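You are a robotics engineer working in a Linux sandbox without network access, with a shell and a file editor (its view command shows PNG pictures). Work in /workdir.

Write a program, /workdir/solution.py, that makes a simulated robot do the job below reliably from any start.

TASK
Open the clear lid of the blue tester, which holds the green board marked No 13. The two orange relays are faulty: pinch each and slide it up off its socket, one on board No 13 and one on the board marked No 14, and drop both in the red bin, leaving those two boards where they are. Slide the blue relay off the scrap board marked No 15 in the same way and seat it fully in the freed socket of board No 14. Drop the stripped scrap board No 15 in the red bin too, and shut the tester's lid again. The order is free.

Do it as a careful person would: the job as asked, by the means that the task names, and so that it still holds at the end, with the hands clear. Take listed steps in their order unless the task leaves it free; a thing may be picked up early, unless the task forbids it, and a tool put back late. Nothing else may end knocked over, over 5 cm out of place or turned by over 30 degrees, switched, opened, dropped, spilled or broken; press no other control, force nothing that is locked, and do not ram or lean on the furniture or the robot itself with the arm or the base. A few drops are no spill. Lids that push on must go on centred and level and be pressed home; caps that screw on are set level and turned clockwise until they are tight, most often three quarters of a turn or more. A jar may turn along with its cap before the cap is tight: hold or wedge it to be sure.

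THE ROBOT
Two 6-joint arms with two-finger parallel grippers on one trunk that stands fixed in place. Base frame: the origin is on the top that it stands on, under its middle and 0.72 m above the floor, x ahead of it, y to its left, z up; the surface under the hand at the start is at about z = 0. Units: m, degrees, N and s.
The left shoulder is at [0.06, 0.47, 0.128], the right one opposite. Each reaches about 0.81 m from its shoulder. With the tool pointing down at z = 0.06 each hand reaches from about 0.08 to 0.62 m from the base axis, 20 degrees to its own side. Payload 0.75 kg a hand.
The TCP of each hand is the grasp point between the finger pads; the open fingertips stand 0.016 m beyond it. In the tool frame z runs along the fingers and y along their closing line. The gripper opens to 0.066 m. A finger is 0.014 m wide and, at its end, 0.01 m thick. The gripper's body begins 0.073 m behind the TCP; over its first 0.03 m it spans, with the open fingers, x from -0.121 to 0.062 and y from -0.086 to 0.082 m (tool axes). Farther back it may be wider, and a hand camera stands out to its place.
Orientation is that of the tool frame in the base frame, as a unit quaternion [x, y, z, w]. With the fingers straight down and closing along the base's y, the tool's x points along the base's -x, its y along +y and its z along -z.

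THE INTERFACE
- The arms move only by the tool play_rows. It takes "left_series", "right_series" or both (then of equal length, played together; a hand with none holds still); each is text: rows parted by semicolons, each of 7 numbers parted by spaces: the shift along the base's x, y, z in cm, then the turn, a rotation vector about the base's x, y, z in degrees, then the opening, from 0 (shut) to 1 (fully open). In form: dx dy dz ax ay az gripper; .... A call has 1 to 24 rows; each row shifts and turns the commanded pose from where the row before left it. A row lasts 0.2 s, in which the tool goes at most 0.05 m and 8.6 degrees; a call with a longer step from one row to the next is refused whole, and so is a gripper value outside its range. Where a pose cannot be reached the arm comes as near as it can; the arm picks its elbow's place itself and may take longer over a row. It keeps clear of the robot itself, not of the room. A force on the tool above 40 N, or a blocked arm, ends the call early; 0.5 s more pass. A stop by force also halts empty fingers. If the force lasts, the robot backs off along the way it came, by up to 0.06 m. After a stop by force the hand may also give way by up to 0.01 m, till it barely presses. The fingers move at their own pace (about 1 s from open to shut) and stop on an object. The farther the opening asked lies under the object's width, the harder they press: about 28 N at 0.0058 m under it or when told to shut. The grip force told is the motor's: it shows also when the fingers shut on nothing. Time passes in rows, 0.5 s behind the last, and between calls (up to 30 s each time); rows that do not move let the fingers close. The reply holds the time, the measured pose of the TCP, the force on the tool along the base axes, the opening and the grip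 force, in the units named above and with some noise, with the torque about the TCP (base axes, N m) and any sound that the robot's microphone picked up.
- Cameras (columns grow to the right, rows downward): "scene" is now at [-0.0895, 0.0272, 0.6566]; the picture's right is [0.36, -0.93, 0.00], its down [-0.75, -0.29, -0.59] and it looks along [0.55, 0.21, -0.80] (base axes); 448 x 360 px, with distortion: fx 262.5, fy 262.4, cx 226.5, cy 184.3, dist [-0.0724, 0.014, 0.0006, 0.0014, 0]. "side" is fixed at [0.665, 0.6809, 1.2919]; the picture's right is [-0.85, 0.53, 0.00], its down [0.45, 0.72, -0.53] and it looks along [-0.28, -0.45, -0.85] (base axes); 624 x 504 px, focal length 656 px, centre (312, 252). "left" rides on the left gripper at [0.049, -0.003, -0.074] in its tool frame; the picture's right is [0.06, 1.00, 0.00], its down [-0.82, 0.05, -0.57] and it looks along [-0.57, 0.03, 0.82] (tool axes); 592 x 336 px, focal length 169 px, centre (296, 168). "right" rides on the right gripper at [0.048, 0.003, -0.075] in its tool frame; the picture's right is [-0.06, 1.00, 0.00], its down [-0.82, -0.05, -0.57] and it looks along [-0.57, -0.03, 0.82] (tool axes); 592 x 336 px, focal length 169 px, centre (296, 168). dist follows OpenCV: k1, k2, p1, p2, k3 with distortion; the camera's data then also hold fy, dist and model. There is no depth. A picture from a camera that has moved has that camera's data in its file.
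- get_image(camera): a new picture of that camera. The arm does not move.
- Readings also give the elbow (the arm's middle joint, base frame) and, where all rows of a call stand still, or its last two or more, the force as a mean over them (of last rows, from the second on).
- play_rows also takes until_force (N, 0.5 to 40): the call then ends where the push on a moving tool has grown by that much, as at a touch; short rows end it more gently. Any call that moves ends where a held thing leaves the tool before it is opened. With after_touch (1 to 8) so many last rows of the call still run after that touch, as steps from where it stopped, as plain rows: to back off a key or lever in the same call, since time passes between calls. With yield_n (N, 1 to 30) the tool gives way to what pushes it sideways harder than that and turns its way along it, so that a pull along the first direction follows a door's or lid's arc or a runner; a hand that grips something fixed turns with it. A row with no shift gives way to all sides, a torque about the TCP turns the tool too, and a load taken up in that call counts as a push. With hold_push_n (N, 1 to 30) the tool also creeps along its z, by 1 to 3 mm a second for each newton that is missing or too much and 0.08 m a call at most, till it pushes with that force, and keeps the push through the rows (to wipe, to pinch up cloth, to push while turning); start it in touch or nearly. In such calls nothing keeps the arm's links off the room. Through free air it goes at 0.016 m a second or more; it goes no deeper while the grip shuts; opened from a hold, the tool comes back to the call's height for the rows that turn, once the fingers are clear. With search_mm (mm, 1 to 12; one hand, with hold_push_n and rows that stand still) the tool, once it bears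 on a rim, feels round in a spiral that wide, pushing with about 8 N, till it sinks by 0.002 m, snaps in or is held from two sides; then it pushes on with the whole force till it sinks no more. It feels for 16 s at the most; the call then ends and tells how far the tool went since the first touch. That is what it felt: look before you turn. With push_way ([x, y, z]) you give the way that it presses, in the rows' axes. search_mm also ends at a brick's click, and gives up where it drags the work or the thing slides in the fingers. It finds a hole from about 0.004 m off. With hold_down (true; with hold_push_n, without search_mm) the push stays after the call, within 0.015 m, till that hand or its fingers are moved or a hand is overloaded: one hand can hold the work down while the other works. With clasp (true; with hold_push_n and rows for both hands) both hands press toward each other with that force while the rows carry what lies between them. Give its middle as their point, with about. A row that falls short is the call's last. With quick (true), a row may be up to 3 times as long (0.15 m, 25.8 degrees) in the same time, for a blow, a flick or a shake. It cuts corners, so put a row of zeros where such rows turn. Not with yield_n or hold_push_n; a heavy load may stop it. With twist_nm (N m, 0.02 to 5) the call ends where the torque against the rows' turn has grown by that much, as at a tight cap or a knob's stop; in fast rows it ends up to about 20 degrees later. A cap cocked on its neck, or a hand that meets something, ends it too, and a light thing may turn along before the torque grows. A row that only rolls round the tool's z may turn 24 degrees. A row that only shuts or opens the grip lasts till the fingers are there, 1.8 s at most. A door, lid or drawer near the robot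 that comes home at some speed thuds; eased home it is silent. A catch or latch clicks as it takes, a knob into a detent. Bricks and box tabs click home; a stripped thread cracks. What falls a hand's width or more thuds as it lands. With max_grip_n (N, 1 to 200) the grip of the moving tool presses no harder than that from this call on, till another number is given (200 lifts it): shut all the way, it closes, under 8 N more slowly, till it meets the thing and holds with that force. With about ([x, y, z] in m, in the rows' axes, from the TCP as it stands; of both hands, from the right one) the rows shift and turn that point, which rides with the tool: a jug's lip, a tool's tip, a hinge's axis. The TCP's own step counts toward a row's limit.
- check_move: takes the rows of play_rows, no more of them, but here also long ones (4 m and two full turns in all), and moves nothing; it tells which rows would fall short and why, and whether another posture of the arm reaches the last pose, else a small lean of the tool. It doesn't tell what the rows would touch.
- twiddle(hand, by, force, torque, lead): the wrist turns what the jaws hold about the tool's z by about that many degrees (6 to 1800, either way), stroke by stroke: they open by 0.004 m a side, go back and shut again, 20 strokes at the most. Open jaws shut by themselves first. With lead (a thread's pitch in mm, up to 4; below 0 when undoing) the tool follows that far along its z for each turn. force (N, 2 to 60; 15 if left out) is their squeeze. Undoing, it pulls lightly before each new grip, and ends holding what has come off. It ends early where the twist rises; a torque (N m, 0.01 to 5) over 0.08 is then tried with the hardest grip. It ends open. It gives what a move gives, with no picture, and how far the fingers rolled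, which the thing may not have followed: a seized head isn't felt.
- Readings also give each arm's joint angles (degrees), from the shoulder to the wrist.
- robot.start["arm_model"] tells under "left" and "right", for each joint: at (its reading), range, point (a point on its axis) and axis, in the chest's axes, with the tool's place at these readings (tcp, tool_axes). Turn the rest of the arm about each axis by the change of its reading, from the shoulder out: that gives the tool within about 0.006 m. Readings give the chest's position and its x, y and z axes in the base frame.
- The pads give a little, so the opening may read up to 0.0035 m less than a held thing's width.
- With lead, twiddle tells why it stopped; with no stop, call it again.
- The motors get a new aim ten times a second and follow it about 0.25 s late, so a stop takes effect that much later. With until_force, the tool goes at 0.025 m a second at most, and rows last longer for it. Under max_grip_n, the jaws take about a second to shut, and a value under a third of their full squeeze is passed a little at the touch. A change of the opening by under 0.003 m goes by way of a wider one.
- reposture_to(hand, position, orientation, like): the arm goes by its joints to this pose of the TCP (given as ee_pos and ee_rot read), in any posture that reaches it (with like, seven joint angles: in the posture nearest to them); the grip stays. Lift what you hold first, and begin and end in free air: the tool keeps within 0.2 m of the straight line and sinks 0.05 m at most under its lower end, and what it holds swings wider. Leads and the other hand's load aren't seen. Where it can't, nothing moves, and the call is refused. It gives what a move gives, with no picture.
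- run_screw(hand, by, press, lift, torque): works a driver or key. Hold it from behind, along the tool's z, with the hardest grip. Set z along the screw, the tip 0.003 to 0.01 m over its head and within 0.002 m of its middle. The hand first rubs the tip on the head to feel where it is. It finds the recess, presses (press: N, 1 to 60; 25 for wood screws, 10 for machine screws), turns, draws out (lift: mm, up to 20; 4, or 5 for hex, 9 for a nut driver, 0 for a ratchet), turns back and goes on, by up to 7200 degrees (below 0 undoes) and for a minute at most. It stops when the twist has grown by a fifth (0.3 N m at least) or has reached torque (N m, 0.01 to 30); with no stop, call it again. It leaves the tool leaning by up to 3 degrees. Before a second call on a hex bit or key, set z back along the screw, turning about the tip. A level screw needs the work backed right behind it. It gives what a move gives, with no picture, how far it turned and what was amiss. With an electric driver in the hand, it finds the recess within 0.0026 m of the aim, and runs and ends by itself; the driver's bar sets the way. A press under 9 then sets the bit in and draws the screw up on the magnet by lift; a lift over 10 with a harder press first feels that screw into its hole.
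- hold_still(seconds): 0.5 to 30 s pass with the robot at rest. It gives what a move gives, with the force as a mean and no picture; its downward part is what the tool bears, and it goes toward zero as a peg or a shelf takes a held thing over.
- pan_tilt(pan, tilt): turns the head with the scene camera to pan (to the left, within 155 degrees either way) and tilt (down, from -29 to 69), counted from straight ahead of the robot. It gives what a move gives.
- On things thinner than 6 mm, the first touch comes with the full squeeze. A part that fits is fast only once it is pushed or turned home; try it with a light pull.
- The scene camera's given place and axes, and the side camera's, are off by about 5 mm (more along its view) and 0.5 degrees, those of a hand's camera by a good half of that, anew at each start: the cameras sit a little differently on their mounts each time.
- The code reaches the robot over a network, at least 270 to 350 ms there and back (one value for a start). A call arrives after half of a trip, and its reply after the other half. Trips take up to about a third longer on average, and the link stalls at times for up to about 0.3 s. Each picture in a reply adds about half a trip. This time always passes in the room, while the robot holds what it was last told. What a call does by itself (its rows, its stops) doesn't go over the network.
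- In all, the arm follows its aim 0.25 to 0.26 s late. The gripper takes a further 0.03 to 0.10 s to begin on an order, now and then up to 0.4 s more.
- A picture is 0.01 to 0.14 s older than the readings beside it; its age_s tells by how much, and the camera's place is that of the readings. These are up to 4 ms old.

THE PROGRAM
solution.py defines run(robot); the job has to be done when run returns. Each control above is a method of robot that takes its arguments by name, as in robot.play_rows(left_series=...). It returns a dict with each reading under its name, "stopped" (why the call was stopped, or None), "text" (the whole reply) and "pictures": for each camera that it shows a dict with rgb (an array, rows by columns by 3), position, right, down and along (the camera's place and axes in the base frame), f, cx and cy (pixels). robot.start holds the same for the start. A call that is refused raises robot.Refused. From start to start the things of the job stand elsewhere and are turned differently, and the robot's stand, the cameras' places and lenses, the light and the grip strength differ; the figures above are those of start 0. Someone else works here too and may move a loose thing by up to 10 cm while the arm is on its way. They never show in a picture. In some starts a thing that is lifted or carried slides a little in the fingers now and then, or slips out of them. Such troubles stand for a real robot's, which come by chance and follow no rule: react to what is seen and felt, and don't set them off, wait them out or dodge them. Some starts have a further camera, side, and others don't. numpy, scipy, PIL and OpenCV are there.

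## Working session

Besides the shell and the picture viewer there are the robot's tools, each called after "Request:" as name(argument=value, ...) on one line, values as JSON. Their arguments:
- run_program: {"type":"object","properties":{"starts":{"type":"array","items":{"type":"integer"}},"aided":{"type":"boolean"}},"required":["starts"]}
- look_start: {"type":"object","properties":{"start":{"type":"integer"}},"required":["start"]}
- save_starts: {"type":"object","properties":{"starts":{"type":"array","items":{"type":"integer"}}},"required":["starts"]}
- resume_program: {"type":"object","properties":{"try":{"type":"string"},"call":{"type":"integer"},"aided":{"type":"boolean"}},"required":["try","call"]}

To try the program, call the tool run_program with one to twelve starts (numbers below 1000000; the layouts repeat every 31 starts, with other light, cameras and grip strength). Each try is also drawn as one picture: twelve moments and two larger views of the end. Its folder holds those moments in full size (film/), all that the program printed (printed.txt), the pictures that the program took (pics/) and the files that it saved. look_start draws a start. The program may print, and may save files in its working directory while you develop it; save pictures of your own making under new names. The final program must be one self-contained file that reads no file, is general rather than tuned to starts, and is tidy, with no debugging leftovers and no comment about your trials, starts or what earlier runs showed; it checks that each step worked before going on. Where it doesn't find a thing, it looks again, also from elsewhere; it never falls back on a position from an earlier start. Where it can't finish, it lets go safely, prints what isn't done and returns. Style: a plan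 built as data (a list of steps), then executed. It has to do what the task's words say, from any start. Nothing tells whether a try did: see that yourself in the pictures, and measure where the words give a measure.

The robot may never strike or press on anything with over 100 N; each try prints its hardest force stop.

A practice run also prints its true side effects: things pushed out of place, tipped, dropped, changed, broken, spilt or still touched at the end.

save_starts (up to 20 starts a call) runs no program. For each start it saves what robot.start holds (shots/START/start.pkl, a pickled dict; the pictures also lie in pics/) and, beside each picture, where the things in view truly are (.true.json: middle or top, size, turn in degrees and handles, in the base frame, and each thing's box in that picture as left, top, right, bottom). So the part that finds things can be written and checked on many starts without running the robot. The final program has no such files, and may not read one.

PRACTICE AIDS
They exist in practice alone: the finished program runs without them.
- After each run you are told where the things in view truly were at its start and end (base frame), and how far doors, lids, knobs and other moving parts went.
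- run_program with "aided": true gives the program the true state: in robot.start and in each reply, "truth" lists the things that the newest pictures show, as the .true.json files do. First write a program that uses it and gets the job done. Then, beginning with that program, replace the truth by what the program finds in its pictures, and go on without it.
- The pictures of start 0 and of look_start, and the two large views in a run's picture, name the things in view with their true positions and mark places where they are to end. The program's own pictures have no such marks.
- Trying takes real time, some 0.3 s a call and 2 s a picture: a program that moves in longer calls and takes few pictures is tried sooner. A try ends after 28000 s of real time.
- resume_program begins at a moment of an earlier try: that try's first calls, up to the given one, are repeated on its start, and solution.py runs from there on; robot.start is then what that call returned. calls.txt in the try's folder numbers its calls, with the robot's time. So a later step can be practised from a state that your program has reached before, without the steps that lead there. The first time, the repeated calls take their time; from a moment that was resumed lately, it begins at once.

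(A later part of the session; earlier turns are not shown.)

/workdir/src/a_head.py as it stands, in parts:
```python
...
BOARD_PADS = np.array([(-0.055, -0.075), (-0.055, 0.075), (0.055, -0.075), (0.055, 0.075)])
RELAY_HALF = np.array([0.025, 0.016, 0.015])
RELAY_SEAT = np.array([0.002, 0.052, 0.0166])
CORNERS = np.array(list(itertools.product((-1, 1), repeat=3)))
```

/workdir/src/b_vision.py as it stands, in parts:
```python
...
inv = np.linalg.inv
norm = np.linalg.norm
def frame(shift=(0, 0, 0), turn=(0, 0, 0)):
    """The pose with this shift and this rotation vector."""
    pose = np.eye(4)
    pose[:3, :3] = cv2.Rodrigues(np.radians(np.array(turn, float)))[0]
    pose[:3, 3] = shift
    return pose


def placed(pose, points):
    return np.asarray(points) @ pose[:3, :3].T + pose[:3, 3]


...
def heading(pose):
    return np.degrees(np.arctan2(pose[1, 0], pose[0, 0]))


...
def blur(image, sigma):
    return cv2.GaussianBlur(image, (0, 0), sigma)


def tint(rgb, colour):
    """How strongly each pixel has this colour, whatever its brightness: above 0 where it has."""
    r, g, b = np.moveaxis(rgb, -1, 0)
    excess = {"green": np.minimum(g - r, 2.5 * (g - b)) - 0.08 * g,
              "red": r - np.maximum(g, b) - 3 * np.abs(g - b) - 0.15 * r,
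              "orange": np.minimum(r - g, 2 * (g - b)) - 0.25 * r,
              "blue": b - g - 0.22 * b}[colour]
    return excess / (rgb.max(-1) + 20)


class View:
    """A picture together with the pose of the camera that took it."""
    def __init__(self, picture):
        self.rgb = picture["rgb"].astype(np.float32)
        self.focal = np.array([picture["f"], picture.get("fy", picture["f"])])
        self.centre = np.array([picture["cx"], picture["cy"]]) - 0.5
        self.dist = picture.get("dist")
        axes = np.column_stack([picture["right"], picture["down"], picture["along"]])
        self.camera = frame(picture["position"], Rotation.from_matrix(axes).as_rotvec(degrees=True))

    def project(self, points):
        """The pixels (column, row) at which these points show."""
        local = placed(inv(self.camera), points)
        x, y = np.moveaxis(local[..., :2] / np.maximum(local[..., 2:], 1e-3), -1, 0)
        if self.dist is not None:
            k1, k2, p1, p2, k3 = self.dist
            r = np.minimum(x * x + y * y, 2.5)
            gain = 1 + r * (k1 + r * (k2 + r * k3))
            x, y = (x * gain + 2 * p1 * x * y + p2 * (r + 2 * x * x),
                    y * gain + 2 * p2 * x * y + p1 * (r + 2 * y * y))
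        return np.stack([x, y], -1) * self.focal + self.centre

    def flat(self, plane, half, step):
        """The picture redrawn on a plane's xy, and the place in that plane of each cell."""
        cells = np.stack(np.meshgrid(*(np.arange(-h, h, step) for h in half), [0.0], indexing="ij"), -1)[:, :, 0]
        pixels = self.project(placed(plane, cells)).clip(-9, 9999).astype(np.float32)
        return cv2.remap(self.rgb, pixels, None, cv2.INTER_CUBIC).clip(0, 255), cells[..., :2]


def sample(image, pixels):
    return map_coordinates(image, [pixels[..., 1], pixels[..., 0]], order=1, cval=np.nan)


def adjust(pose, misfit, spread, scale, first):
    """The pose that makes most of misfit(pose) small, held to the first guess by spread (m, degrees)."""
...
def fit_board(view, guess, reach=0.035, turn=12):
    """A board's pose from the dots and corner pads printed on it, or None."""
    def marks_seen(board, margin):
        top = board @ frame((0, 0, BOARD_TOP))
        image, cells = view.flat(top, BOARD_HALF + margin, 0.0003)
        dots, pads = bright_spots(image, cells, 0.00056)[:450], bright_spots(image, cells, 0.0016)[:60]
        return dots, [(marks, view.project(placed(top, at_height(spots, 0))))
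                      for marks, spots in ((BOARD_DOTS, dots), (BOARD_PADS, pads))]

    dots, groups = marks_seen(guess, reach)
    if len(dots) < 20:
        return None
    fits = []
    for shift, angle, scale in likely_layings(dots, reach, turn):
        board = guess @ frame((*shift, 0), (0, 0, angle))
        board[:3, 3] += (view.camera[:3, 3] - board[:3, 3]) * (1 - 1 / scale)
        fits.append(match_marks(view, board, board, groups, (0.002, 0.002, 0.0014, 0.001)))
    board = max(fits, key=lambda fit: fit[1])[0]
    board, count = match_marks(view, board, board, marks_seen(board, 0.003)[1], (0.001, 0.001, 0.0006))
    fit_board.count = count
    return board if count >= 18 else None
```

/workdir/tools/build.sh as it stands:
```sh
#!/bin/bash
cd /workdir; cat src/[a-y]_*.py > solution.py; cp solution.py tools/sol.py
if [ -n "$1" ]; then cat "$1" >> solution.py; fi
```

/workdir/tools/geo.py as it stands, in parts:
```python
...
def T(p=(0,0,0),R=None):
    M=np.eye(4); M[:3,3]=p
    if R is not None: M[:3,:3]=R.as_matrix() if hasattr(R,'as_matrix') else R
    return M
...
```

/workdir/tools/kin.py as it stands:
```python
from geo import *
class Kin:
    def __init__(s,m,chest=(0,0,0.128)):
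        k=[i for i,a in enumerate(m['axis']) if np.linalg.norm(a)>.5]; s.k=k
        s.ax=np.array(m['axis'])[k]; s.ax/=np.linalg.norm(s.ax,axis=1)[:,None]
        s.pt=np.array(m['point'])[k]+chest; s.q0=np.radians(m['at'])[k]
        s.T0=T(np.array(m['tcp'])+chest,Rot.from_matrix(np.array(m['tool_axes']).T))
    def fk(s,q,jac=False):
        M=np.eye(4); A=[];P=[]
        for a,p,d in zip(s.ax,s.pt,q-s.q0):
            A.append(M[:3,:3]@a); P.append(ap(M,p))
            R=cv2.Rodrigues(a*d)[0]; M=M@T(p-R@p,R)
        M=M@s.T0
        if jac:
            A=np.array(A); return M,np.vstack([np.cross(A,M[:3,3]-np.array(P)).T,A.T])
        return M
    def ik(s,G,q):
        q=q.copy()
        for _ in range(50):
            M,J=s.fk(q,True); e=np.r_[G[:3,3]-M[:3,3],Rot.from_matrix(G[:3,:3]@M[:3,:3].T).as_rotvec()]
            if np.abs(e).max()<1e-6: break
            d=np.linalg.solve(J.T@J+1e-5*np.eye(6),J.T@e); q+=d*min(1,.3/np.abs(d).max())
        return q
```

View /workdir/view/b.png

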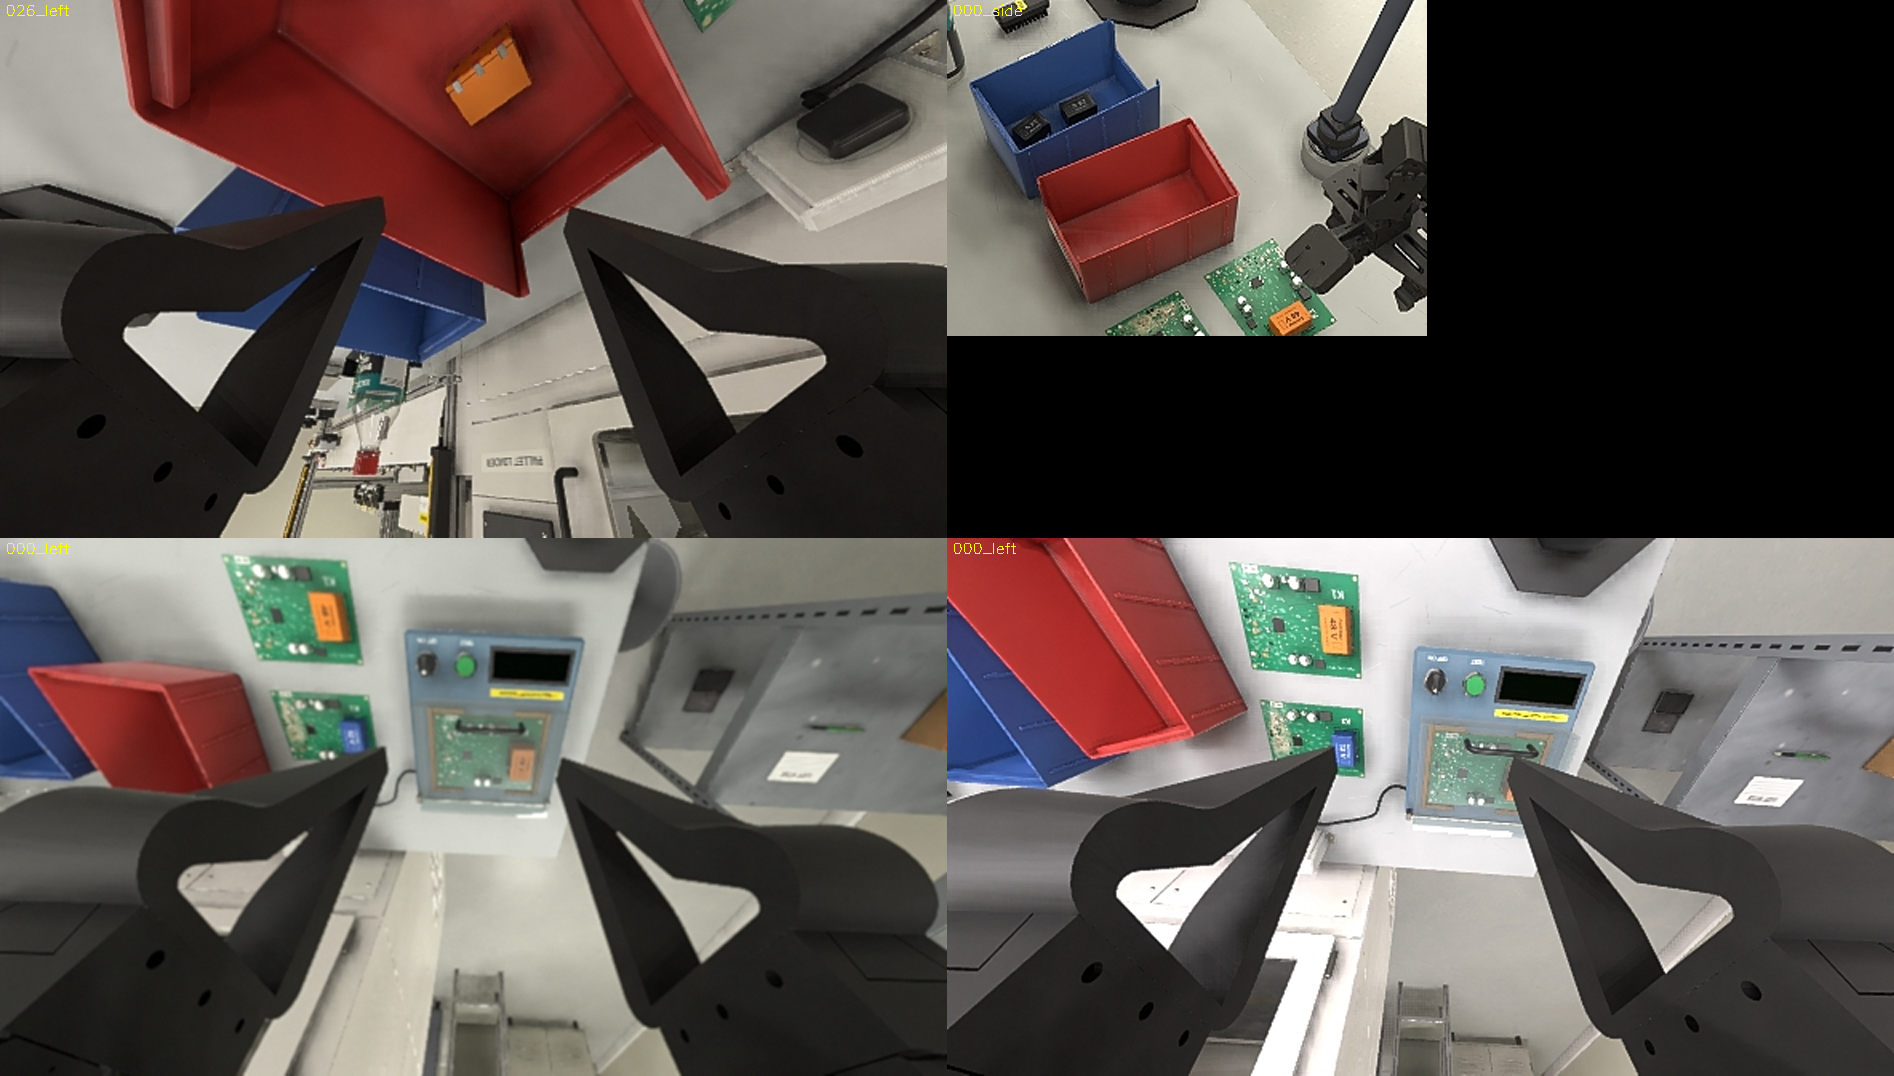

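View /workdir/view/c.png

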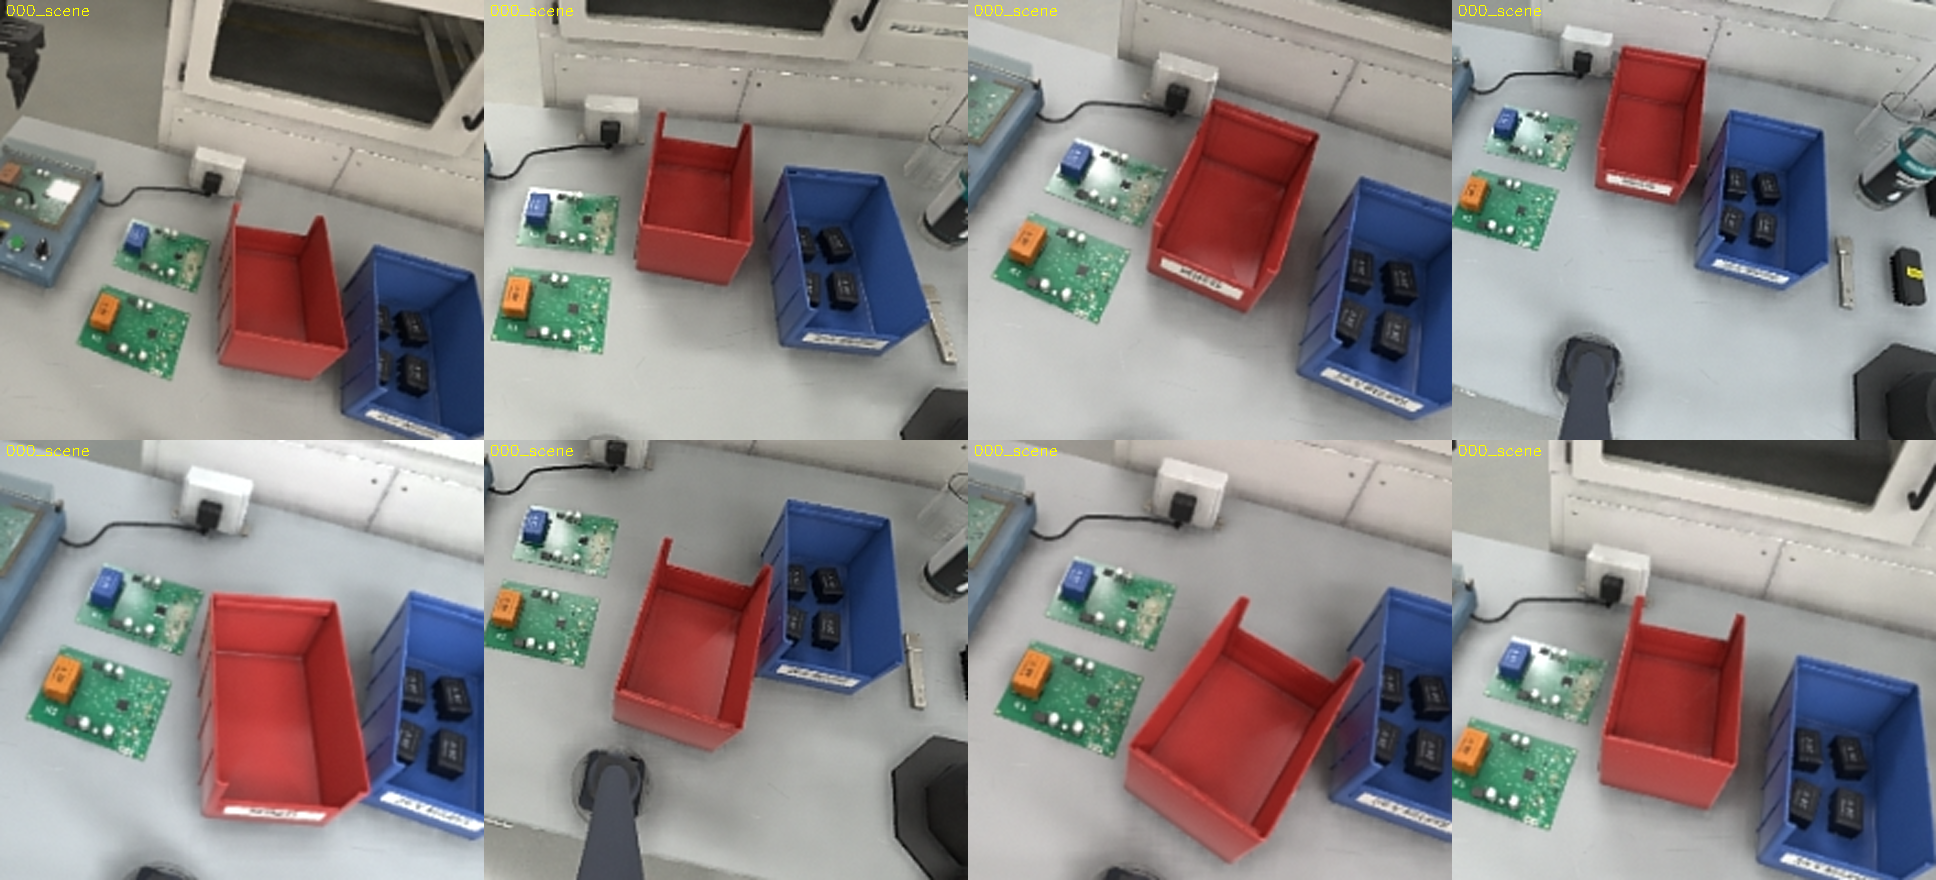

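```bash
cd /workdir; python3 - <<'E'
s=open('src/a_head.py').read()
a=s.index('RELAY_HALF')
s=s[:a]+'''CORNERS = np.array(list(itertools.product((-1, 1), repeat=3)))
RELAY_HALF = np.array([0.025, 0.016, 0.015])
RELAY_SEAT = np.array([0.002, 0.052, 0.0166])
RELAY = [CORNERS * RELAY_HALF]
BIN_HALF, BIN_RIM = np.array([0.1175, 0.075]), 0.125
BIN = [CORNERS * half + middle for half, middle in (
    ((0.1175, 0.075, 0.0325), (0, 0, 0.0325)), ((0.002, 0.075, 0.0625), (-0.1155, 0, 0.0625)),
    ((0.1175, 0.002, 0.0625), (0, -0.073, 0.0625)), ((0.1175, 0.002, 0.0625), (0, 0.073, 0.0625)))]
OPEN_FINGERS = [np.array([(0.0091, 0.033, 0.0155), (-0.0006, 0.033, 0.0153), (-0.006, 0.033, -0.0195),
                          (0.0145, 0.0475, -0.0095)]) * (1, side, 1) for side in (-1, 1)]

'''
open('src/a_head.py','w').write(s)
s=open('src/b_vision.py').read()
s=s.replace('''"blue": b - g - 0.22 * b}''','''"blue": b - g - 0.22 * b,
              "slate": b - r - 0.2 * b}''')
s=s.replace('''    def flat(self''','''    def on_level(self, pixel, z):
        """The point at height z that shows at this pixel."""
        lens = np.array([[self.focal[0], 0, self.centre[0]], [0, self.focal[1], self.centre[1]], [0, 0, 1]])
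        ray = cv2.undistortPoints(np.array([[pixel]], float), lens, np.array(self.dist or [0.0] * 5))
        ray = self.camera[:3, :3] @ np.append(ray, 1)
        return self.camera[:3, 3] + ray * (z - self.camera[2, 3]) / min(ray[2], -1e-3)

    def flat(self''')
s=s.replace('''    fit_board.count = count
    return board if count >= 18 else None
''','''    fit_board.count = count
    return board if count >= 25 else None


def silhouette(view, shape, pose):
    """The pixels that a shape (a list of convex solids) covers."""
    mask = np.zeros(view.rgb.shape[:2], np.uint8)
    for solid in shape:
        pixels = view.project(placed(pose, solid)).clip(-4000, 4000)
        cv2.fillConvexPoly(mask, cv2.convexHull(np.int32(16 * pixels)), 1, shift=4)
    return mask


def outline(view, shape, pose):
    """Points of a shape that lie on its outline in the picture, with the outward direction there."""
    points, normals = [], []
    for solid in shape:
        pixels = view.project(placed(pose, solid))
        ring = cv2.convexHull(pixels.astype(np.float32), returnPoints=False).ravel()
        for a, b in zip(ring, np.roll(ring, -1)):
            along = pixels[b] - pixels[a]
            shares = np.linspace(0.07, 0.93, min(40, int(norm(along) / 2.5)))
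            points += [solid[a] + share * (solid[b] - solid[a]) for share in shares]
            normals += [np.array([along[1], -along[0]]) / (norm(along) + 1e-9)] * len(shares)
    points, normals = np.reshape(points, (-1, 3)), np.reshape(normals, (-1, 2))
    beyond = view.project(placed(pose, points)) + 2.5 * normals
    free = sample(silhouette(view, shape, pose).astype(float), beyond) < 0.1
    return points[free], normals[free]


def fit_outline(view, score, shape, pose, spread, reaches):
    """Lays a shape's outline where score falls from 1 to 0; gives the pose and the share that fits."""
    first, share = pose, 0.0
    for reach in reaches:
        points, normals = outline(view, shape, pose)
        pixels = view.project(placed(pose, points))
        steps = np.arange(-reach - 1.5, reach + 1.6, 0.25)
        profile = sample(score, pixels[:, None] + steps[:, None] * normals[:, None])
        fall, steps = np.nan_to_num(profile[:, :-12] - profile[:, 12:]), steps[6:-6]
        if not len(points) or (fall.max(1) > 0.3).sum() < 12:
            return pose, 0.0
        best = (fall * (1 - 0.4 * np.abs(steps) / reach)).argmax(1)
        height = fall[np.arange(len(best)), best]
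        weight = np.maximum(fall - height[:, None] / 2, 0) * (np.abs(steps - steps[best, None]) < 2.5) + 1e-9
        edge = (pixels * normals).sum(1) + weight @ steps / weight.sum(1)

        def misfit(trial):
            return ((view.project(placed(trial, points)) * normals).sum(1) - edge)[height > 0.3]

        pose = adjust(pose, misfit, spread, max(0.5, reach / 5), first)
        share = (np.abs(misfit(pose)) < 1).sum() / max(20, np.isfinite(profile).all(1).sum())
    return pose, share


def coloured(view, colour, behind_arm=False):
    """A score that is 1 on this colour and 0 off it; unknown on the dark arm if that hides the thing."""
    score = np.clip(0.5 + tint(view.rgb, colour) / 0.25, 0, 1)
    if behind_arm:
        dark = (view.rgb.max(-1) < 100) & (np.ptp(view.rgb, axis=-1) < 22)
        score[cv2.dilate(dark.astype(np.uint8), np.ones((3, 3))) > 0] = np.nan
    return score


def overlap(view, score, shape, pose, patch):
    """How well a shape's silhouette and a patch of colour cover each other, from 0 to 1."""
    mask = (silhouette(view, shape, pose) > 0) & np.isfinite(score)
    return (mask & (score > 0.5)).sum() / max(1, (mask | patch).sum())


def patches(score, least):
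    """The patches of at least so many pixels where score is high, largest first: (mask, middle)."""
    count, labels, stats, middles = cv2.connectedComponentsWithStats((score > 0.5).astype(np.uint8))
    order = sorted(range(1, count), key=lambda k: -stats[k, cv2.CC_STAT_AREA])
    return [(labels == k, middles[k]) for k in order if stats[k, cv2.CC_STAT_AREA] >= least]


FLAT = (0.1, 0.1, 1e-5, 1e-3, 1e-3, 40)


def find_bin(view):
    """The red bin's pose from a picture that shows most of it, or None."""
    score = coloured(view, "red", behind_arm=True)
    for patch, middle in patches(score, 500)[:2]:
        guesses = [frame((*view.on_level(middle, 0.06)[:2], 0), (0, 0, yaw)) for yaw in range(0, 360, 30)]
        poses = [fit_outline(view, score, BIN, guess, FLAT, (16, 10, 6, 3, 2))[0] for guess in guesses]
        covers = [overlap(view, score, BIN, pose, patch) for pose in poses]
        find_bin.cover = max(covers)
        if max(covers) > 0.72:
            return poses[int(np.argmax(covers))]
    return None


def green_places(view, z):
    """Where boards seem to lie at height z: (x, y, how much tester blue is around), clearest first."""
    step = 0.005
    image, cells = view.flat(frame((0.35, 0.25, z)), (0.4, 0.55), step)
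    green = blur((tint(image, "green") > 0).astype(np.float32), 0.035 / step)
    slate = blur((tint(image, "slate") > 0).astype(np.float32) * (tint(image, "green") < 0), 0.06 / step)
    places = []
    while green.max() > 0.2:
        peak = np.unravel_index(green.argmax(), green.shape)
        places.append((*(cells[peak] + (0.35, 0.25)), slate[peak], green[peak]))
        green[norm(cells - cells[peak], axis=-1) < 0.115] = 0
    return places


def fit_mount(view, tool, brightness):
    """Where the hand camera truly sits on the tool, from the outline of the open fingers, or None."""
    darkness = 1 - np.clip((brightness - 50) / 90, 0, 1)
    seen, share = fit_outline(view, darkness, OPEN_FINGERS, tool, (0.005, 0.005, 0.004, 0.01, 0.01, 0.01),
                              (14, 8, 4, 2, 2))
    fit_mount.share = share
    return inv(seen) @ view.camera if share > 0.45 else None
''')
open('src/b_vision.py','w').write(s)
E
tools/build.sh
cat > tools/ts.py <<'E'
from sol import *
import pickle,time,sys,json
np.set_printoptions(precision=2,suppress=True,linewidth=200)
for s in range(int(sys.argv[1]),int(sys.argv[2])):
    st=pickle.load(open(f'shots/{s}/start.pkl','rb')); th=json.load(open(f'shots/{s}/pics/000_side.true.json'))['things']
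    v=View(st['pictures']['scene']); b=[t for t in th if t['name']=='reject bin'][0]; Y=[t for t in th if t['name']=='tester lid'][0]['centre'][1]-.27
    t=time.time(); B=find_bin(v); t=time.time()-t
    o=f'{s} '+('nobin' if B is None else f'{(B[:2,3]-b["centre"][:2])*1000} {(heading(B)-b["yaw"]+90+180)%360-180:.1f}')+f' {find_bin.cover:.2f} {t:.1f}s '
    o+=' '.join(str(np.array(p)-(0,Y,0,0)) for p in green_places(v,0))
    h=View(st['pictures']['left']); E=frame(st['left_ee_pos'],Rotation.from_quat(st['left_ee_rot']).as_rotvec(degrees=True))
    m=fit_mount(h,E,h.rgb.max(-1)); print(o,None if m is None else m[:3,3]*1000,round(fit_mount.share,2))
E
python3 tools/ts.py 0 40
```

```text
Traceback (most recent call last):
  File "/workdir/tools/ts.py", line 7, in <module>
    t=time.time(); B=find_bin(v); t=time.time()-t
                     ~~~~~~~~^^^
  File "/workdir/tools/sol.py", line 303, in find_bin
    guesses = [frame((*view.on_level(middle, 0.06)[:2], 0), (0, 0, yaw)) for yaw in range(0, 360, 30)]
                       ~~~~~~~~~~~~~^^^^^^^^^^^^^^
  File "/workdir/tools/sol.py", line 117, in on_level
    ray = cv2.undistortPoints(np.array([[pixel]], float), lens, np.array(self.dist or [0.0] * 5))
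                                                                         ^^^^^^^^^^^^^^^^^^^^^^
ValueError: The truth value of an array with more than one element is ambiguous. Use a.any() or a.all()
```

```bash
cd /workdir; python3 - <<'E'
s=open('src/b_vision.py').read()
s=s.replace('np.array(self.dist or [0.0] * 5))','self.dist)').replace('self.dist = picture.get("dist")','self.dist = np.array(picture.get("dist", np.zeros(5)), float)').replace('if self.dist is not None:','if self.dist.any():')
open('src/b_vision.py','w').write(s)
E
tools/build.sh; python3 tools/ts.py 0 40
```

```text
0 [7.88 7.63] -0.2 0.94 1.7s [0.44 0.29 0.01 0.82] [ 0.23 -0.01  0.    0.81] [ 0.38 -0.    0.05  0.69] [0.34 0.36 0.03 0.4 ] [0.3  0.09 0.04 0.2 ] [ 44.86  -3.33 -76.1 ] 0.59
1 [ 12.96 -10.23] 0.5 0.91 1.4s [ 0.23 -0.02  0.    0.82] [ 0.38 -0.01  0.06  0.77] [0.42 0.3  0.02 0.66] [0.31 0.34 0.1  0.36] [0.3  0.08 0.06 0.22] [ 53.21  -2.65 -76.26] 0.62
2 [ 8.44 -0.11] 0.8 0.96 1.0s [ 0.23 -0.02  0.    0.83] [ 0.38 -0.01  0.05  0.77] [0.44 0.3  0.01 0.71] [0.33 0.35 0.06 0.35] [0.3  0.08 0.05 0.23] [0.16 0.08 0.   0.22] [ 50.77  -2.83 -77.89] 0.56
3 [ 8.85 -9.93] -0.6 0.94 1.1s [0.44 0.28 0.04 0.84] [ 0.23 -0.03  0.    0.82] [ 0.37 -0.03  0.05  0.55] [0.36 0.36 0.06 0.34] [0.16 0.07 0.01 0.22] [0.3  0.07 0.07 0.21] [ 51.41  -4.36 -76.9 ] 0.5
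4 [ 5.39 -2.36] -0.3 0.94 1.2s [0.44 0.29 0.12 0.86] [ 0.22 -0.02  0.    0.84] [ 0.38 -0.03  0.05  0.69] [0.35 0.37 0.21 0.38] [0.31 0.07 0.1  0.28] [0.17 0.09 0.01 0.22] [ 46.64  -2.91 -75.94] 0.59
5 [ 7.62 -2.96] 0.4 0.91 1.6s [ 0.23 -0.02  0.    0.83] [0.44 0.28 0.12 0.81] [ 0.38 -0.01  0.07  0.78] [0.35 0.35 0.26 0.36] [0.3  0.07 0.09 0.24] [0.16 0.08 0.01 0.21] [ 49.86  -4.09 -77.41] 0.62
6 [6.42 0.97] -0.6 0.95 1.6s [0.45 0.29 0.05 0.85] [ 0.23 -0.02  0.    0.84] [ 0.38 -0.02  0.05  0.64] [0.36 0.37 0.08 0.36] [0.31 0.07 0.07 0.24] [0.16 0.08 0.01 0.23] [ 48.4   -1.75 -74.42] 0.64
7 [-4.91 -4.53] 0.5 0.95 1.5s [ 0.22 -0.02  0.    0.81] [0.43 0.28 0.05 0.8 ] [ 0.37 -0.02  0.05  0.73] [0.3  0.35 0.16 0.35] [0.29 0.07 0.07 0.25] [0.15 0.07 0.   0.22] [ 50.92  -1.77 -80.88] 0.62
8 [-1.03 -1.55] -0.1 0.95 1.7s [0.42 0.28 0.08 0.84] [ 0.22 -0.02  0.    0.83] [ 0.36 -0.02  0.05  0.68] [0.33 0.34 0.16 0.37] [0.29 0.07 0.08 0.23] [0.16 0.07 0.01 0.22] [ 45.12  -3.63 -70.42] 0.56
9 [8.27 2.48] 0.0 0.95 1.3s [ 0.23 -0.02  0.    0.8 ] [0.44 0.29 0.01 0.7 ] [ 0.38 -0.01  0.05  0.64] [0.31 0.36 0.04 0.31] [0.18 0.09 0.   0.2 ] [0.3  0.08 0.03 0.2 ] [ 51.12  -0.77 -78.3 ] 0.58
10 [13.96  7.62] 0.6 0.95 1.6s [ 0.23 -0.01  0.    0.83] [0.45 0.3  0.04 0.81] [ 0.38 -0.    0.06  0.72] [0.35 0.36 0.11 0.35] [0.31 0.09 0.08 0.2 ] [0.17 0.09 0.01 0.2 ] [ 48.12  -2.95 -76.54] 0.59
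11 [ 13.74 -10.89] -0.1 0.96 1.2s [ 0.23 -0.02  0.    0.79] [0.44 0.28 0.   0.61] [ 0.39 -0.03  0.05  0.52] [0.32 0.35 0.01 0.29] [0.32 0.06 0.04 0.21] [ 47.78  -5.16 -77.17] 0.64
12 [9.2  9.49] -0.8 0.97 1.0s [0.45 0.31 0.05 0.84] [ 0.23 -0.    0.    0.84] [ 0.37 -0.    0.04  0.55] [0.38 0.4  0.05 0.35] [0.33 0.3  0.27 0.23] [0.16 0.09 0.   0.23] [0.3  0.09 0.07 0.21] [ 48.87  -1.74 -76.74] 0.59
13 [6.94 0.09] -0.7 0.96 1.5s [ 0.22 -0.02  0.01  0.79] [ 0.38 -0.04  0.07  0.61] [0.44 0.32 0.25 0.36] [0.33 0.36 0.39 0.31] [0.17 0.09 0.02 0.21] [ 47.97  -3.29 -71.05] 0.58
14 [-2.47 -6.9 ] -1.1 0.93 1.6s [ 0.22 -0.02  0.    0.82] [ 0.38 -0.01  0.06  0.75] [0.43 0.3  0.02 0.73] [0.32 0.35 0.12 0.31] [0.3  0.07 0.07 0.24] [0.16 0.08 0.01 0.21] [ 50.22  -2.81 -78.68] 0.6
15 [3.72 1.12] -0.6 0.92 1.6s [ 0.22 -0.01  0.    0.81] [0.43 0.29 0.14 0.71] [ 0.39 -0.03  0.04  0.58] [0.35 0.37 0.25 0.33] [0.32 0.06 0.11 0.25] [ 44.14  -1.22 -70.79] 0.58
16 [ 6.94 -1.78] -1.0 0.96 1.4s [ 0.23 -0.02  0.    0.83] [0.44 0.28 0.13 0.8 ] [ 0.38 -0.03  0.05  0.69] [0.35 0.34 0.27 0.42] [0.31 0.07 0.1  0.26] [ 50.01  -4.03 -75.88] 0.65
17 [11.32 -3.92] -0.5 0.92 1.0s [ 0.23 -0.02  0.    0.82] [0.44 0.28 0.   0.73] [ 0.37 -0.01  0.06  0.64] [0.31 0.35 0.   0.31] [ 46.92  -2.29 -70.59] 0.6
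18 [1.68 3.9 ] 0.4 0.95 1.2s [ 0.22 -0.01  0.    0.81] [0.43 0.29 0.03 0.74] [ 0.37 -0.01  0.06  0.63] [0.3  0.35 0.11 0.3 ] [ 47.15  -1.61 -74.35] 0.57
19 [ 3.08 -5.18] -0.7 0.92 1.3s [0.44 0.28 0.05 0.83] [ 0.23 -0.02  0.    0.83] [ 0.38 -0.02  0.06  0.72] [0.35 0.34 0.12 0.33] [0.16 0.07 0.01 0.22] [0.3  0.07 0.08 0.22] [ 49.43  -3.85 -75.59] 0.57
20 [14.09 -4.86] -0.8 0.91 1.0s [ 0.23 -0.02  0.    0.82] [0.45 0.28 0.02 0.76] [ 0.36 -0.01  0.04  0.45] [0.32 0.36 0.07 0.31] [0.17 0.07 0.   0.22] [ 46.25  -2.05 -70.19] 0.56
21 [ 9.02 -1.86] 0.4 0.95 1.2s [ 0.23 -0.02  0.    0.82] [ 0.38 -0.03  0.05  0.72] [0.44 0.3  0.1  0.71] [0.34 0.35 0.28 0.38] [0.32 0.07 0.1  0.24] [0.16 0.08 0.01 0.2 ] [ 46.57  -3.99 -74.27] 0.59
22 [0.79 1.63] -0.0 0.94 1.0s [ 0.22 -0.01  0.    0.84] [ 0.38 -0.01  0.05  0.79] [0.43 0.31 0.05 0.72] [0.32 0.36 0.2  0.36] [0.3  0.08 0.09 0.29] [0.16 0.08 0.01 0.23] [ 45.23  -3.95 -71.51] 0.62
23 [ 8.23 -6.2 ] 0.1 0.97 1.5s [ 0.23 -0.02  0.    0.82] [ 0.38 -0.01  0.06  0.73] [0.43 0.3  0.01 0.64] [0.31 0.34 0.09 0.31] [0.16 0.07 0.   0.22] [0.3  0.07 0.05 0.2 ] [ 48.98  -4.62 -79.28] 0.56
24 [-2.04 -2.7 ] 0.2 0.95 1.5s [ 0.22 -0.02  0.    0.79] [0.43 0.29 0.   0.61] [ 0.37 -0.02  0.05  0.6 ] [0.3  0.35 0.03 0.28] [0.15 0.07 0.   0.22] [ 49.82  -3.9  -82.25] 0.58
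25 [7.08 5.89] -0.5 0.96 1.3s [ 0.23 -0.01  0.    0.83] [ 0.38 -0.01  0.05  0.74] [0.43 0.33 0.08 0.63] [0.32 0.37 0.27 0.35] [0.31 0.08 0.08 0.27] [0.16 0.09 0.01 0.23] [ 47.18  -2.   -75.47] 0.64
26 [ 8.92 -0.62] 1.1 0.96 1.3s [ 0.23 -0.01  0.    0.82] [ 0.38 -0.    0.06  0.73] [0.44 0.31 0.01 0.68] [0.31 0.37 0.07 0.32] [0.16 0.08 0.   0.22] [ 49.64  -2.53 -79.19] 0.59
27 [ 1.74 -1.92] -0.0 0.95 1.0s [ 0.22 -0.02  0.    0.77] [0.44 0.28 0.01 0.69] [0.3  0.35 0.05 0.27] [ 0.42 -0.04  0.03  0.26] [0.33 0.03 0.06 0.26] [ 44.57  -2.54 -65.61] 0.61
28 [  4.35 -10.22] 0.6 0.93 1.2s [ 0.22 -0.02  0.02  0.77] [ 0.38 -0.04  0.07  0.57] [0.32 0.36 0.4  0.33] [0.17 0.08 0.02 0.2 ] [ 48.76   0.11 -73.3 ] 0.6
29 [5.55 0.65] 0.3 0.96 1.5s [ 0.22 -0.01  0.    0.81] [0.44 0.3  0.   0.7 ] [ 0.37 -0.01  0.05  0.59] [0.31 0.36 0.   0.29] [0.16 0.08 0.   0.21] [ 50.09  -0.88 -78.56] 0.57
30 [12.2   1.34] 0.2 0.92 1.4s [ 0.23 -0.01  0.    0.83] [0.46 0.3  0.01 0.77] [ 0.38 -0.    0.05  0.68] [0.32 0.37 0.07 0.31] [0.17 0.08 0.   0.22] [ 46.61  -3.83 -78.17] 0.63
31 [5.25 1.64] -0.4 0.96 1.4s [0.44 0.29 0.1  0.86] [ 0.23 -0.02  0.    0.84] [ 0.38 -0.01  0.05  0.74] [0.34 0.35 0.22 0.39] [0.3  0.08 0.09 0.27] [0.16 0.08 0.01 0.23] [ 47.32  -0.08 -70.29] 0.6
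32 [ -5.24 -13.94] -0.4 0.92 1.6s [ 0.22 -0.03  0.    0.81] [ 0.37 -0.02  0.05  0.67] [0.42 0.29 0.01 0.61] [0.3  0.33 0.08 0.29] [ 48.24  -3.82 -78.91] 0.61
33 [ 2.43 -3.62] 0.6 0.96 1.3s [ 0.22 -0.02  0.    0.78] [ 0.37 -0.02  0.05  0.62] [0.42 0.31 0.   0.4 ] [0.3  0.34 0.   0.26] [0.16 0.07 0.   0.22] [ 48.22  -3.   -72.97] 0.62
34 [-1.62  0.54] -0.5 0.94 1.7s [ 0.22 -0.01  0.01  0.8 ] [0.44 0.31 0.19 0.56] [ 0.37 -0.05  0.04  0.37] [0.35 0.37 0.3  0.35] [0.17 0.09 0.01 0.2 ] [ 48.32  -1.37 -73.26] 0.62
35 [-0.31  6.33] 1.0 0.92 1.4s [ 0.22 -0.01  0.    0.81] [0.43 0.29 0.02 0.75] [ 0.35 -0.01  0.05  0.53] [0.3  0.36 0.06 0.33] [ 48.65  -4.75 -70.23] 0.48
36 [36.99 -8.01] 1.1 0.87 1.4s [ 0.24 -0.02  0.    0.84] [0.45 0.29 0.04 0.84] [ 0.39 -0.02  0.05  0.72] [0.35 0.35 0.13 0.37] [0.31 0.07 0.07 0.26] [0.17 0.08 0.01 0.22] [ 45.    -2.84 -74.1 ] 0.59
37 [1.8  2.33] 0.2 0.95 1.3s [ 0.22 -0.01  0.    0.81] [0.43 0.29 0.04 0.79] [ 0.38 -0.    0.07  0.73] [0.3  0.36 0.12 0.31] [0.3  0.08 0.07 0.21] [ 50.09  -3.06 -78.82] 0.6
38 [16.16  1.27] 0.4 0.96 1.4s [0.45 0.3  0.04 0.88] [ 0.23 -0.01  0.    0.86] [ 0.39 -0.01  0.05  0.81] [0.35 0.36 0.1  0.43] [0.56 0.33 0.   0.34] [0.31 0.08 0.07 0.28] [0.52 0.44 0.   0.26] [0.17 0.08 0.01 0.23] [0.34 0.25 0.26 0.21] [0.53 0.22 0.06 0.2 ] [ 47.11  -0.56 -76.59] 0.61
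39 [-0.73 -3.2 ] -0.3 0.96 1.5s [ 0.22 -0.02  0.04  0.78] [0.43 0.28 0.4  0.6 ] [ 0.37 -0.04  0.13  0.54] [0.31 0.36 0.44 0.36] [0.31 0.06 0.18 0.26] [ 50.49  -1.21 -74.85] 0.61
```

```bash
cd /workdir; cat > tools/tr.py <<'E'
from kin import *
import json
DOWN=Rot.from_quat([0,1,0,0]); st=pickle.load(open('shots/0/start.pkl','rb')); K=Kin(st['arm_model']['left']); S=np.array([.06,.47,.128])
for s in range(31):
    th=json.load(open(f'shots/{s}/pics/000_side.true.json'))['things']; b=[t for t in th if t['name']=='reject bin'][0]; Y=[t for t in th if t['name']=='tester lid'][0]['centre'][1]-.27
    o=[]
    for z in (.18,.11):
        p=np.array([*b['centre'][:2],z])+(0,.04,0); h=(S-p)*[1,1,0]; h/=np.linalg.norm(h)
        for l in range(0,60):
            w=p+.2*(np.cos(np.radians(l))*np.array([0,0,1])+np.sin(np.radians(l))*h)
            if np.linalg.norm(w-S)<.592: break
        o.append(l)
    print(s,round(Y,2),b['centre'][:2],b['yaw'],o,end=' | ' if s%2==0 else '\n')
print()
for y in (.422,.472,.522):
  for l in (-20,-25,-30,-35):
    q=K.ik(T((.392,y,.085),Rot.from_euler('y',l,degrees=True)*DOWN),np.radians([0,-20,120,0,30,0])); print(y,l,np.degrees(q).round(1))
E
python3 tools/tr.py; grep -n "lean\|ori(" runs/005_start0/*.py 2>/dev/null | head -30; ls runs/005_start0; tail -20 runs/005_start0/printed.txt | cut -c1-220
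```

```text
0 0.15 [0.317, -0.035] 85.0 [0, 0] | 1 0.1 [0.335, -0.09] 100.0 [15, 8]
2 0.1 [0.406, -0.095] 85.0 [26, 19] | 3 0.2 [0.369, 0.017] -92.0 [0, 0]
4 0.2 [0.416, -0.004] -88.0 [8, 0] | 5 0.15 [0.249, -0.049] -74.0 [0, 0]
6 0.15 [0.198, -0.067] 84.0 [0, 0] | 7 0.15 [0.221, -0.049] 74.0 [0, 0]
8 0.2 [0.358, 0.017] 94.0 [0, 0] | 9 0.15 [0.354, -0.062] 91.0 [11, 3]
10 0.15 [0.252, -0.057] 90.0 [0, 0] | 11 0.15 [0.407, -0.046] 74.0 [15, 8]
12 0.2 [0.441, -0.016] 84.0 [14, 7] | 13 0.15 [0.235, -0.061] 91.0 [0, 0]
14 0.1 [0.416, -0.1] -107.0 [28, 21] | 15 0.15 [0.309, -0.065] -96.0 [6, 0]
16 0.15 [0.355, -0.058] 84.0 [10, 2] | 17 0.15 [0.293, -0.058] 81.0 [2, 0]
18 0.15 [0.269, -0.024] 91.0 [0, 0] | 19 0.15 [0.293, -0.057] -91.0 [2, 0]
20 0.2 [0.336, -0.002] -90.0 [0, 0] | 21 0.15 [0.25, -0.056] 88.0 [0, 0]
22 0.1 [0.402, -0.097] -94.0 [25, 19] | 23 0.1 [0.376, -0.069] 90.0 [16, 8]
24 0.15 [0.371, -0.047] 89.0 [10, 2] | 25 0.1 [0.265, -0.102] 97.0 [10, 2]
26 0.1 [0.262, -0.125] 88.0 [16, 8] | 27 0.2 [0.462, -0.004] 94.0 [16, 8]
28 0.15 [0.313, -0.055] 101.0 [4, 0] | 29 0.15 [0.393, -0.038] 86.0 [11, 4]
30 0.15 [0.243, -0.051] -92.0 [0, 0] | 
0.422 -20 [ 10.3  -8.4 130.8  -5.7  38.1  14.1]
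0.422 -25 [ 11.  -10.5 134.5  -8.8  31.7  17.4]
0.422 -30 [ 11.7 -12.3 138.2 -13.7  25.3  22.5]
0.422 -35 [ 12.5 -13.7 141.8 -22.4  19.   31.5]
0.472 -20 [ -0.4  -9.2 131.7   0.2  37.6  -0.6]
0.472 -25 [ -0.5 -11.4 135.4   0.4  31.   -0.8]
0.472 -30 [ -0.5 -13.3 139.1   0.6  24.2  -1. ]
0.472 -35 [ -0.5 -14.8 142.7   1.   17.1  -1.5]
0.522 -20 [-11.2  -8.3 130.7   6.1  38.1 -15.4]
0.522 -25 [-11.9 -10.4 134.4   9.5  31.9 -18.9]
0.522 -30 [-12.6 -12.2 138.1  14.7  25.5 -24.3]
0.522 -35 [-13.4 -13.6 141.6  23.8  19.3 -33.8]
5:def ori(lean=0, yaw=0, spin=0):
6:    return Rot.from_euler('z', yaw, degrees=True)*Rot.from_euler('y', lean, degrees=True)*Rot.from_euler('z', spin, degrees=True)*DOWN
41:    for p,R in (([0.33,Y,0.2],ori(10)),([0.36,Y,0.17],ori(20)),([0.30,Y,0.17],ori(15)),([0.25,Y,0.14],ori(0)),([0.22,Y,0.12],ori(-25)),([0.33,Y-.03,0.2],ori(0,0,90)),([0.33,Y-.10,0.17],ori(0,0,90)),([0.33,Y-.14,0.14],ori(-15,90,0)),([0.33,Y-.02,0.2],ori(0,0,90))):
45:        lean=-15+25*th/85; R=ori(lean,0,90)
53:    a.go([0.40,Y,0.32],ori(0,0,90),g=1,max_grip_n=200); a.pic('left','scene','side'); a.truth('tester lid')
54:    a.go([0.28,Y,0.25],ori(0)); a.pic('left')
55:    a.go([0.29,Y+.03,0.16],ori(0)); a.pic('left')
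56:    a.go([0.30,Y+.05,0.15],ori(-15)); a.pic('left')
57:    a.go([0.33,Y+.051,0.135],ori(-35)); a.pic('left')
58:    a.go([0.372,Y+.051,0.115],ori(-35)); a.pic('left','side')
59:    a.go([0.376,Y+.051,0.077],ori(-35),step=0.01); a.pic('left','side','scene'); a.truth('tester lid','relay')
61:    a.go([0.30,Y+.051,0.17]); a.go([0.3,0.2,0.22],ori(-10,-30)); a.go([0.29,-0.025,0.16],ori(-20,-60)); a.pic('left','scene'); a.grip(1); a.pic('left'); a.truth('relay')
62:    a.go([0.33,0.15,0.22],ori(0,0,0)); a.go([0.33,0.17,0.1],ori(0,0,90)); a.pic('left')
calls.txt
film
film.png
log.pkl
moves.pkl
pics
printed.txt
solution.py
      relay [0.29, -0.271, 0.019] -92.0 0 
      relay [0.37, -0.273, 0.019] -76.0 0 
84.3 cmd [0.33 0.15 0.22] err [ -0.4  -2.5 -19.4] [ 0.9  0.6 -0.5] F [10.1, -12.7, 3.3] op 0.0662 0.1 None []
87.7 cmd [0.33 0.17 0.1 ] err [-3.5  0.1 -3.6] [ 0.7 -0.4 -0.4] F [0.8, -1.3, 5.7] op 0.0662 0.2 None []
89.4 cmd [0.329 0.153 0.06 ] err [-1.4  3.8 -3.4] [ 0.7 -0.4 -0.3] F [1.8, -1.8, 6.1] op 0.04 0.0 None []
91.7 cmd [0.329 0.153 0.019] err [-1.8  1.8 -2.2] [ 0.9 -0.2  0.2] F [2.2, -1.7, 8.0] op 0.04 0.0 None []
94.3 cmd [0.329 0.153 0.019] err [-1.2  1.1 -1.9] [ 0.6 -0.5  0.2] F [0.2, 0.0, 9.9] op 0.0215 28.0 None []
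      circuit board [0.378, 0.149, 0.01] -90.0 0 
      circuit board [0.22, 0.15, 0.01] -90.0 0 
      circuit board [0.264, -0.046, 0.082] -132.0 71 
97.8 cmd [0.329 0.153 0.07 ] err [ -5.9   6.  -23.3] [2.8 1.4 0.2] F [0.9, 0.3, -9.5] op 0.0133 28.5 None []
      circuit board [0.37, 0.155, 0.04] -90.0 2 
      circuit board [0.22, 0.15, 0.01] -90.0 0 
      circuit board [0.264, -0.046, 0.082] -132.0 71 
101.9 cmd [0.329 0.153 0.025] err [-2.5  2.1 -4. ] [ 0.9 -0.1  0.2] F [2.0, -0.9, 4.9] op 0.0133 28.1 None []
103.6 cmd [0.329 0.153 0.025] err [-2.9  2.4 -5.1] [ 1.1 -0.2  0.2] F [1.2, 0.8, 4.5] op 0.0394 0.0 None []
105.0 cmd [0.329 0.153 0.1  ] err [ -5.2   4.3 -22.3] [2.5 0.9 0.3] F [0.0, 0.4, -7.4] op 0.0394 0.1 None []
      circuit board [0.373, 0.15, 0.01] -90.0 0 
      circuit board [0.22, 0.15, 0.01] -90.0 0 
      circuit board [0.264, -0.046, 0.082] -132.0 71 
```

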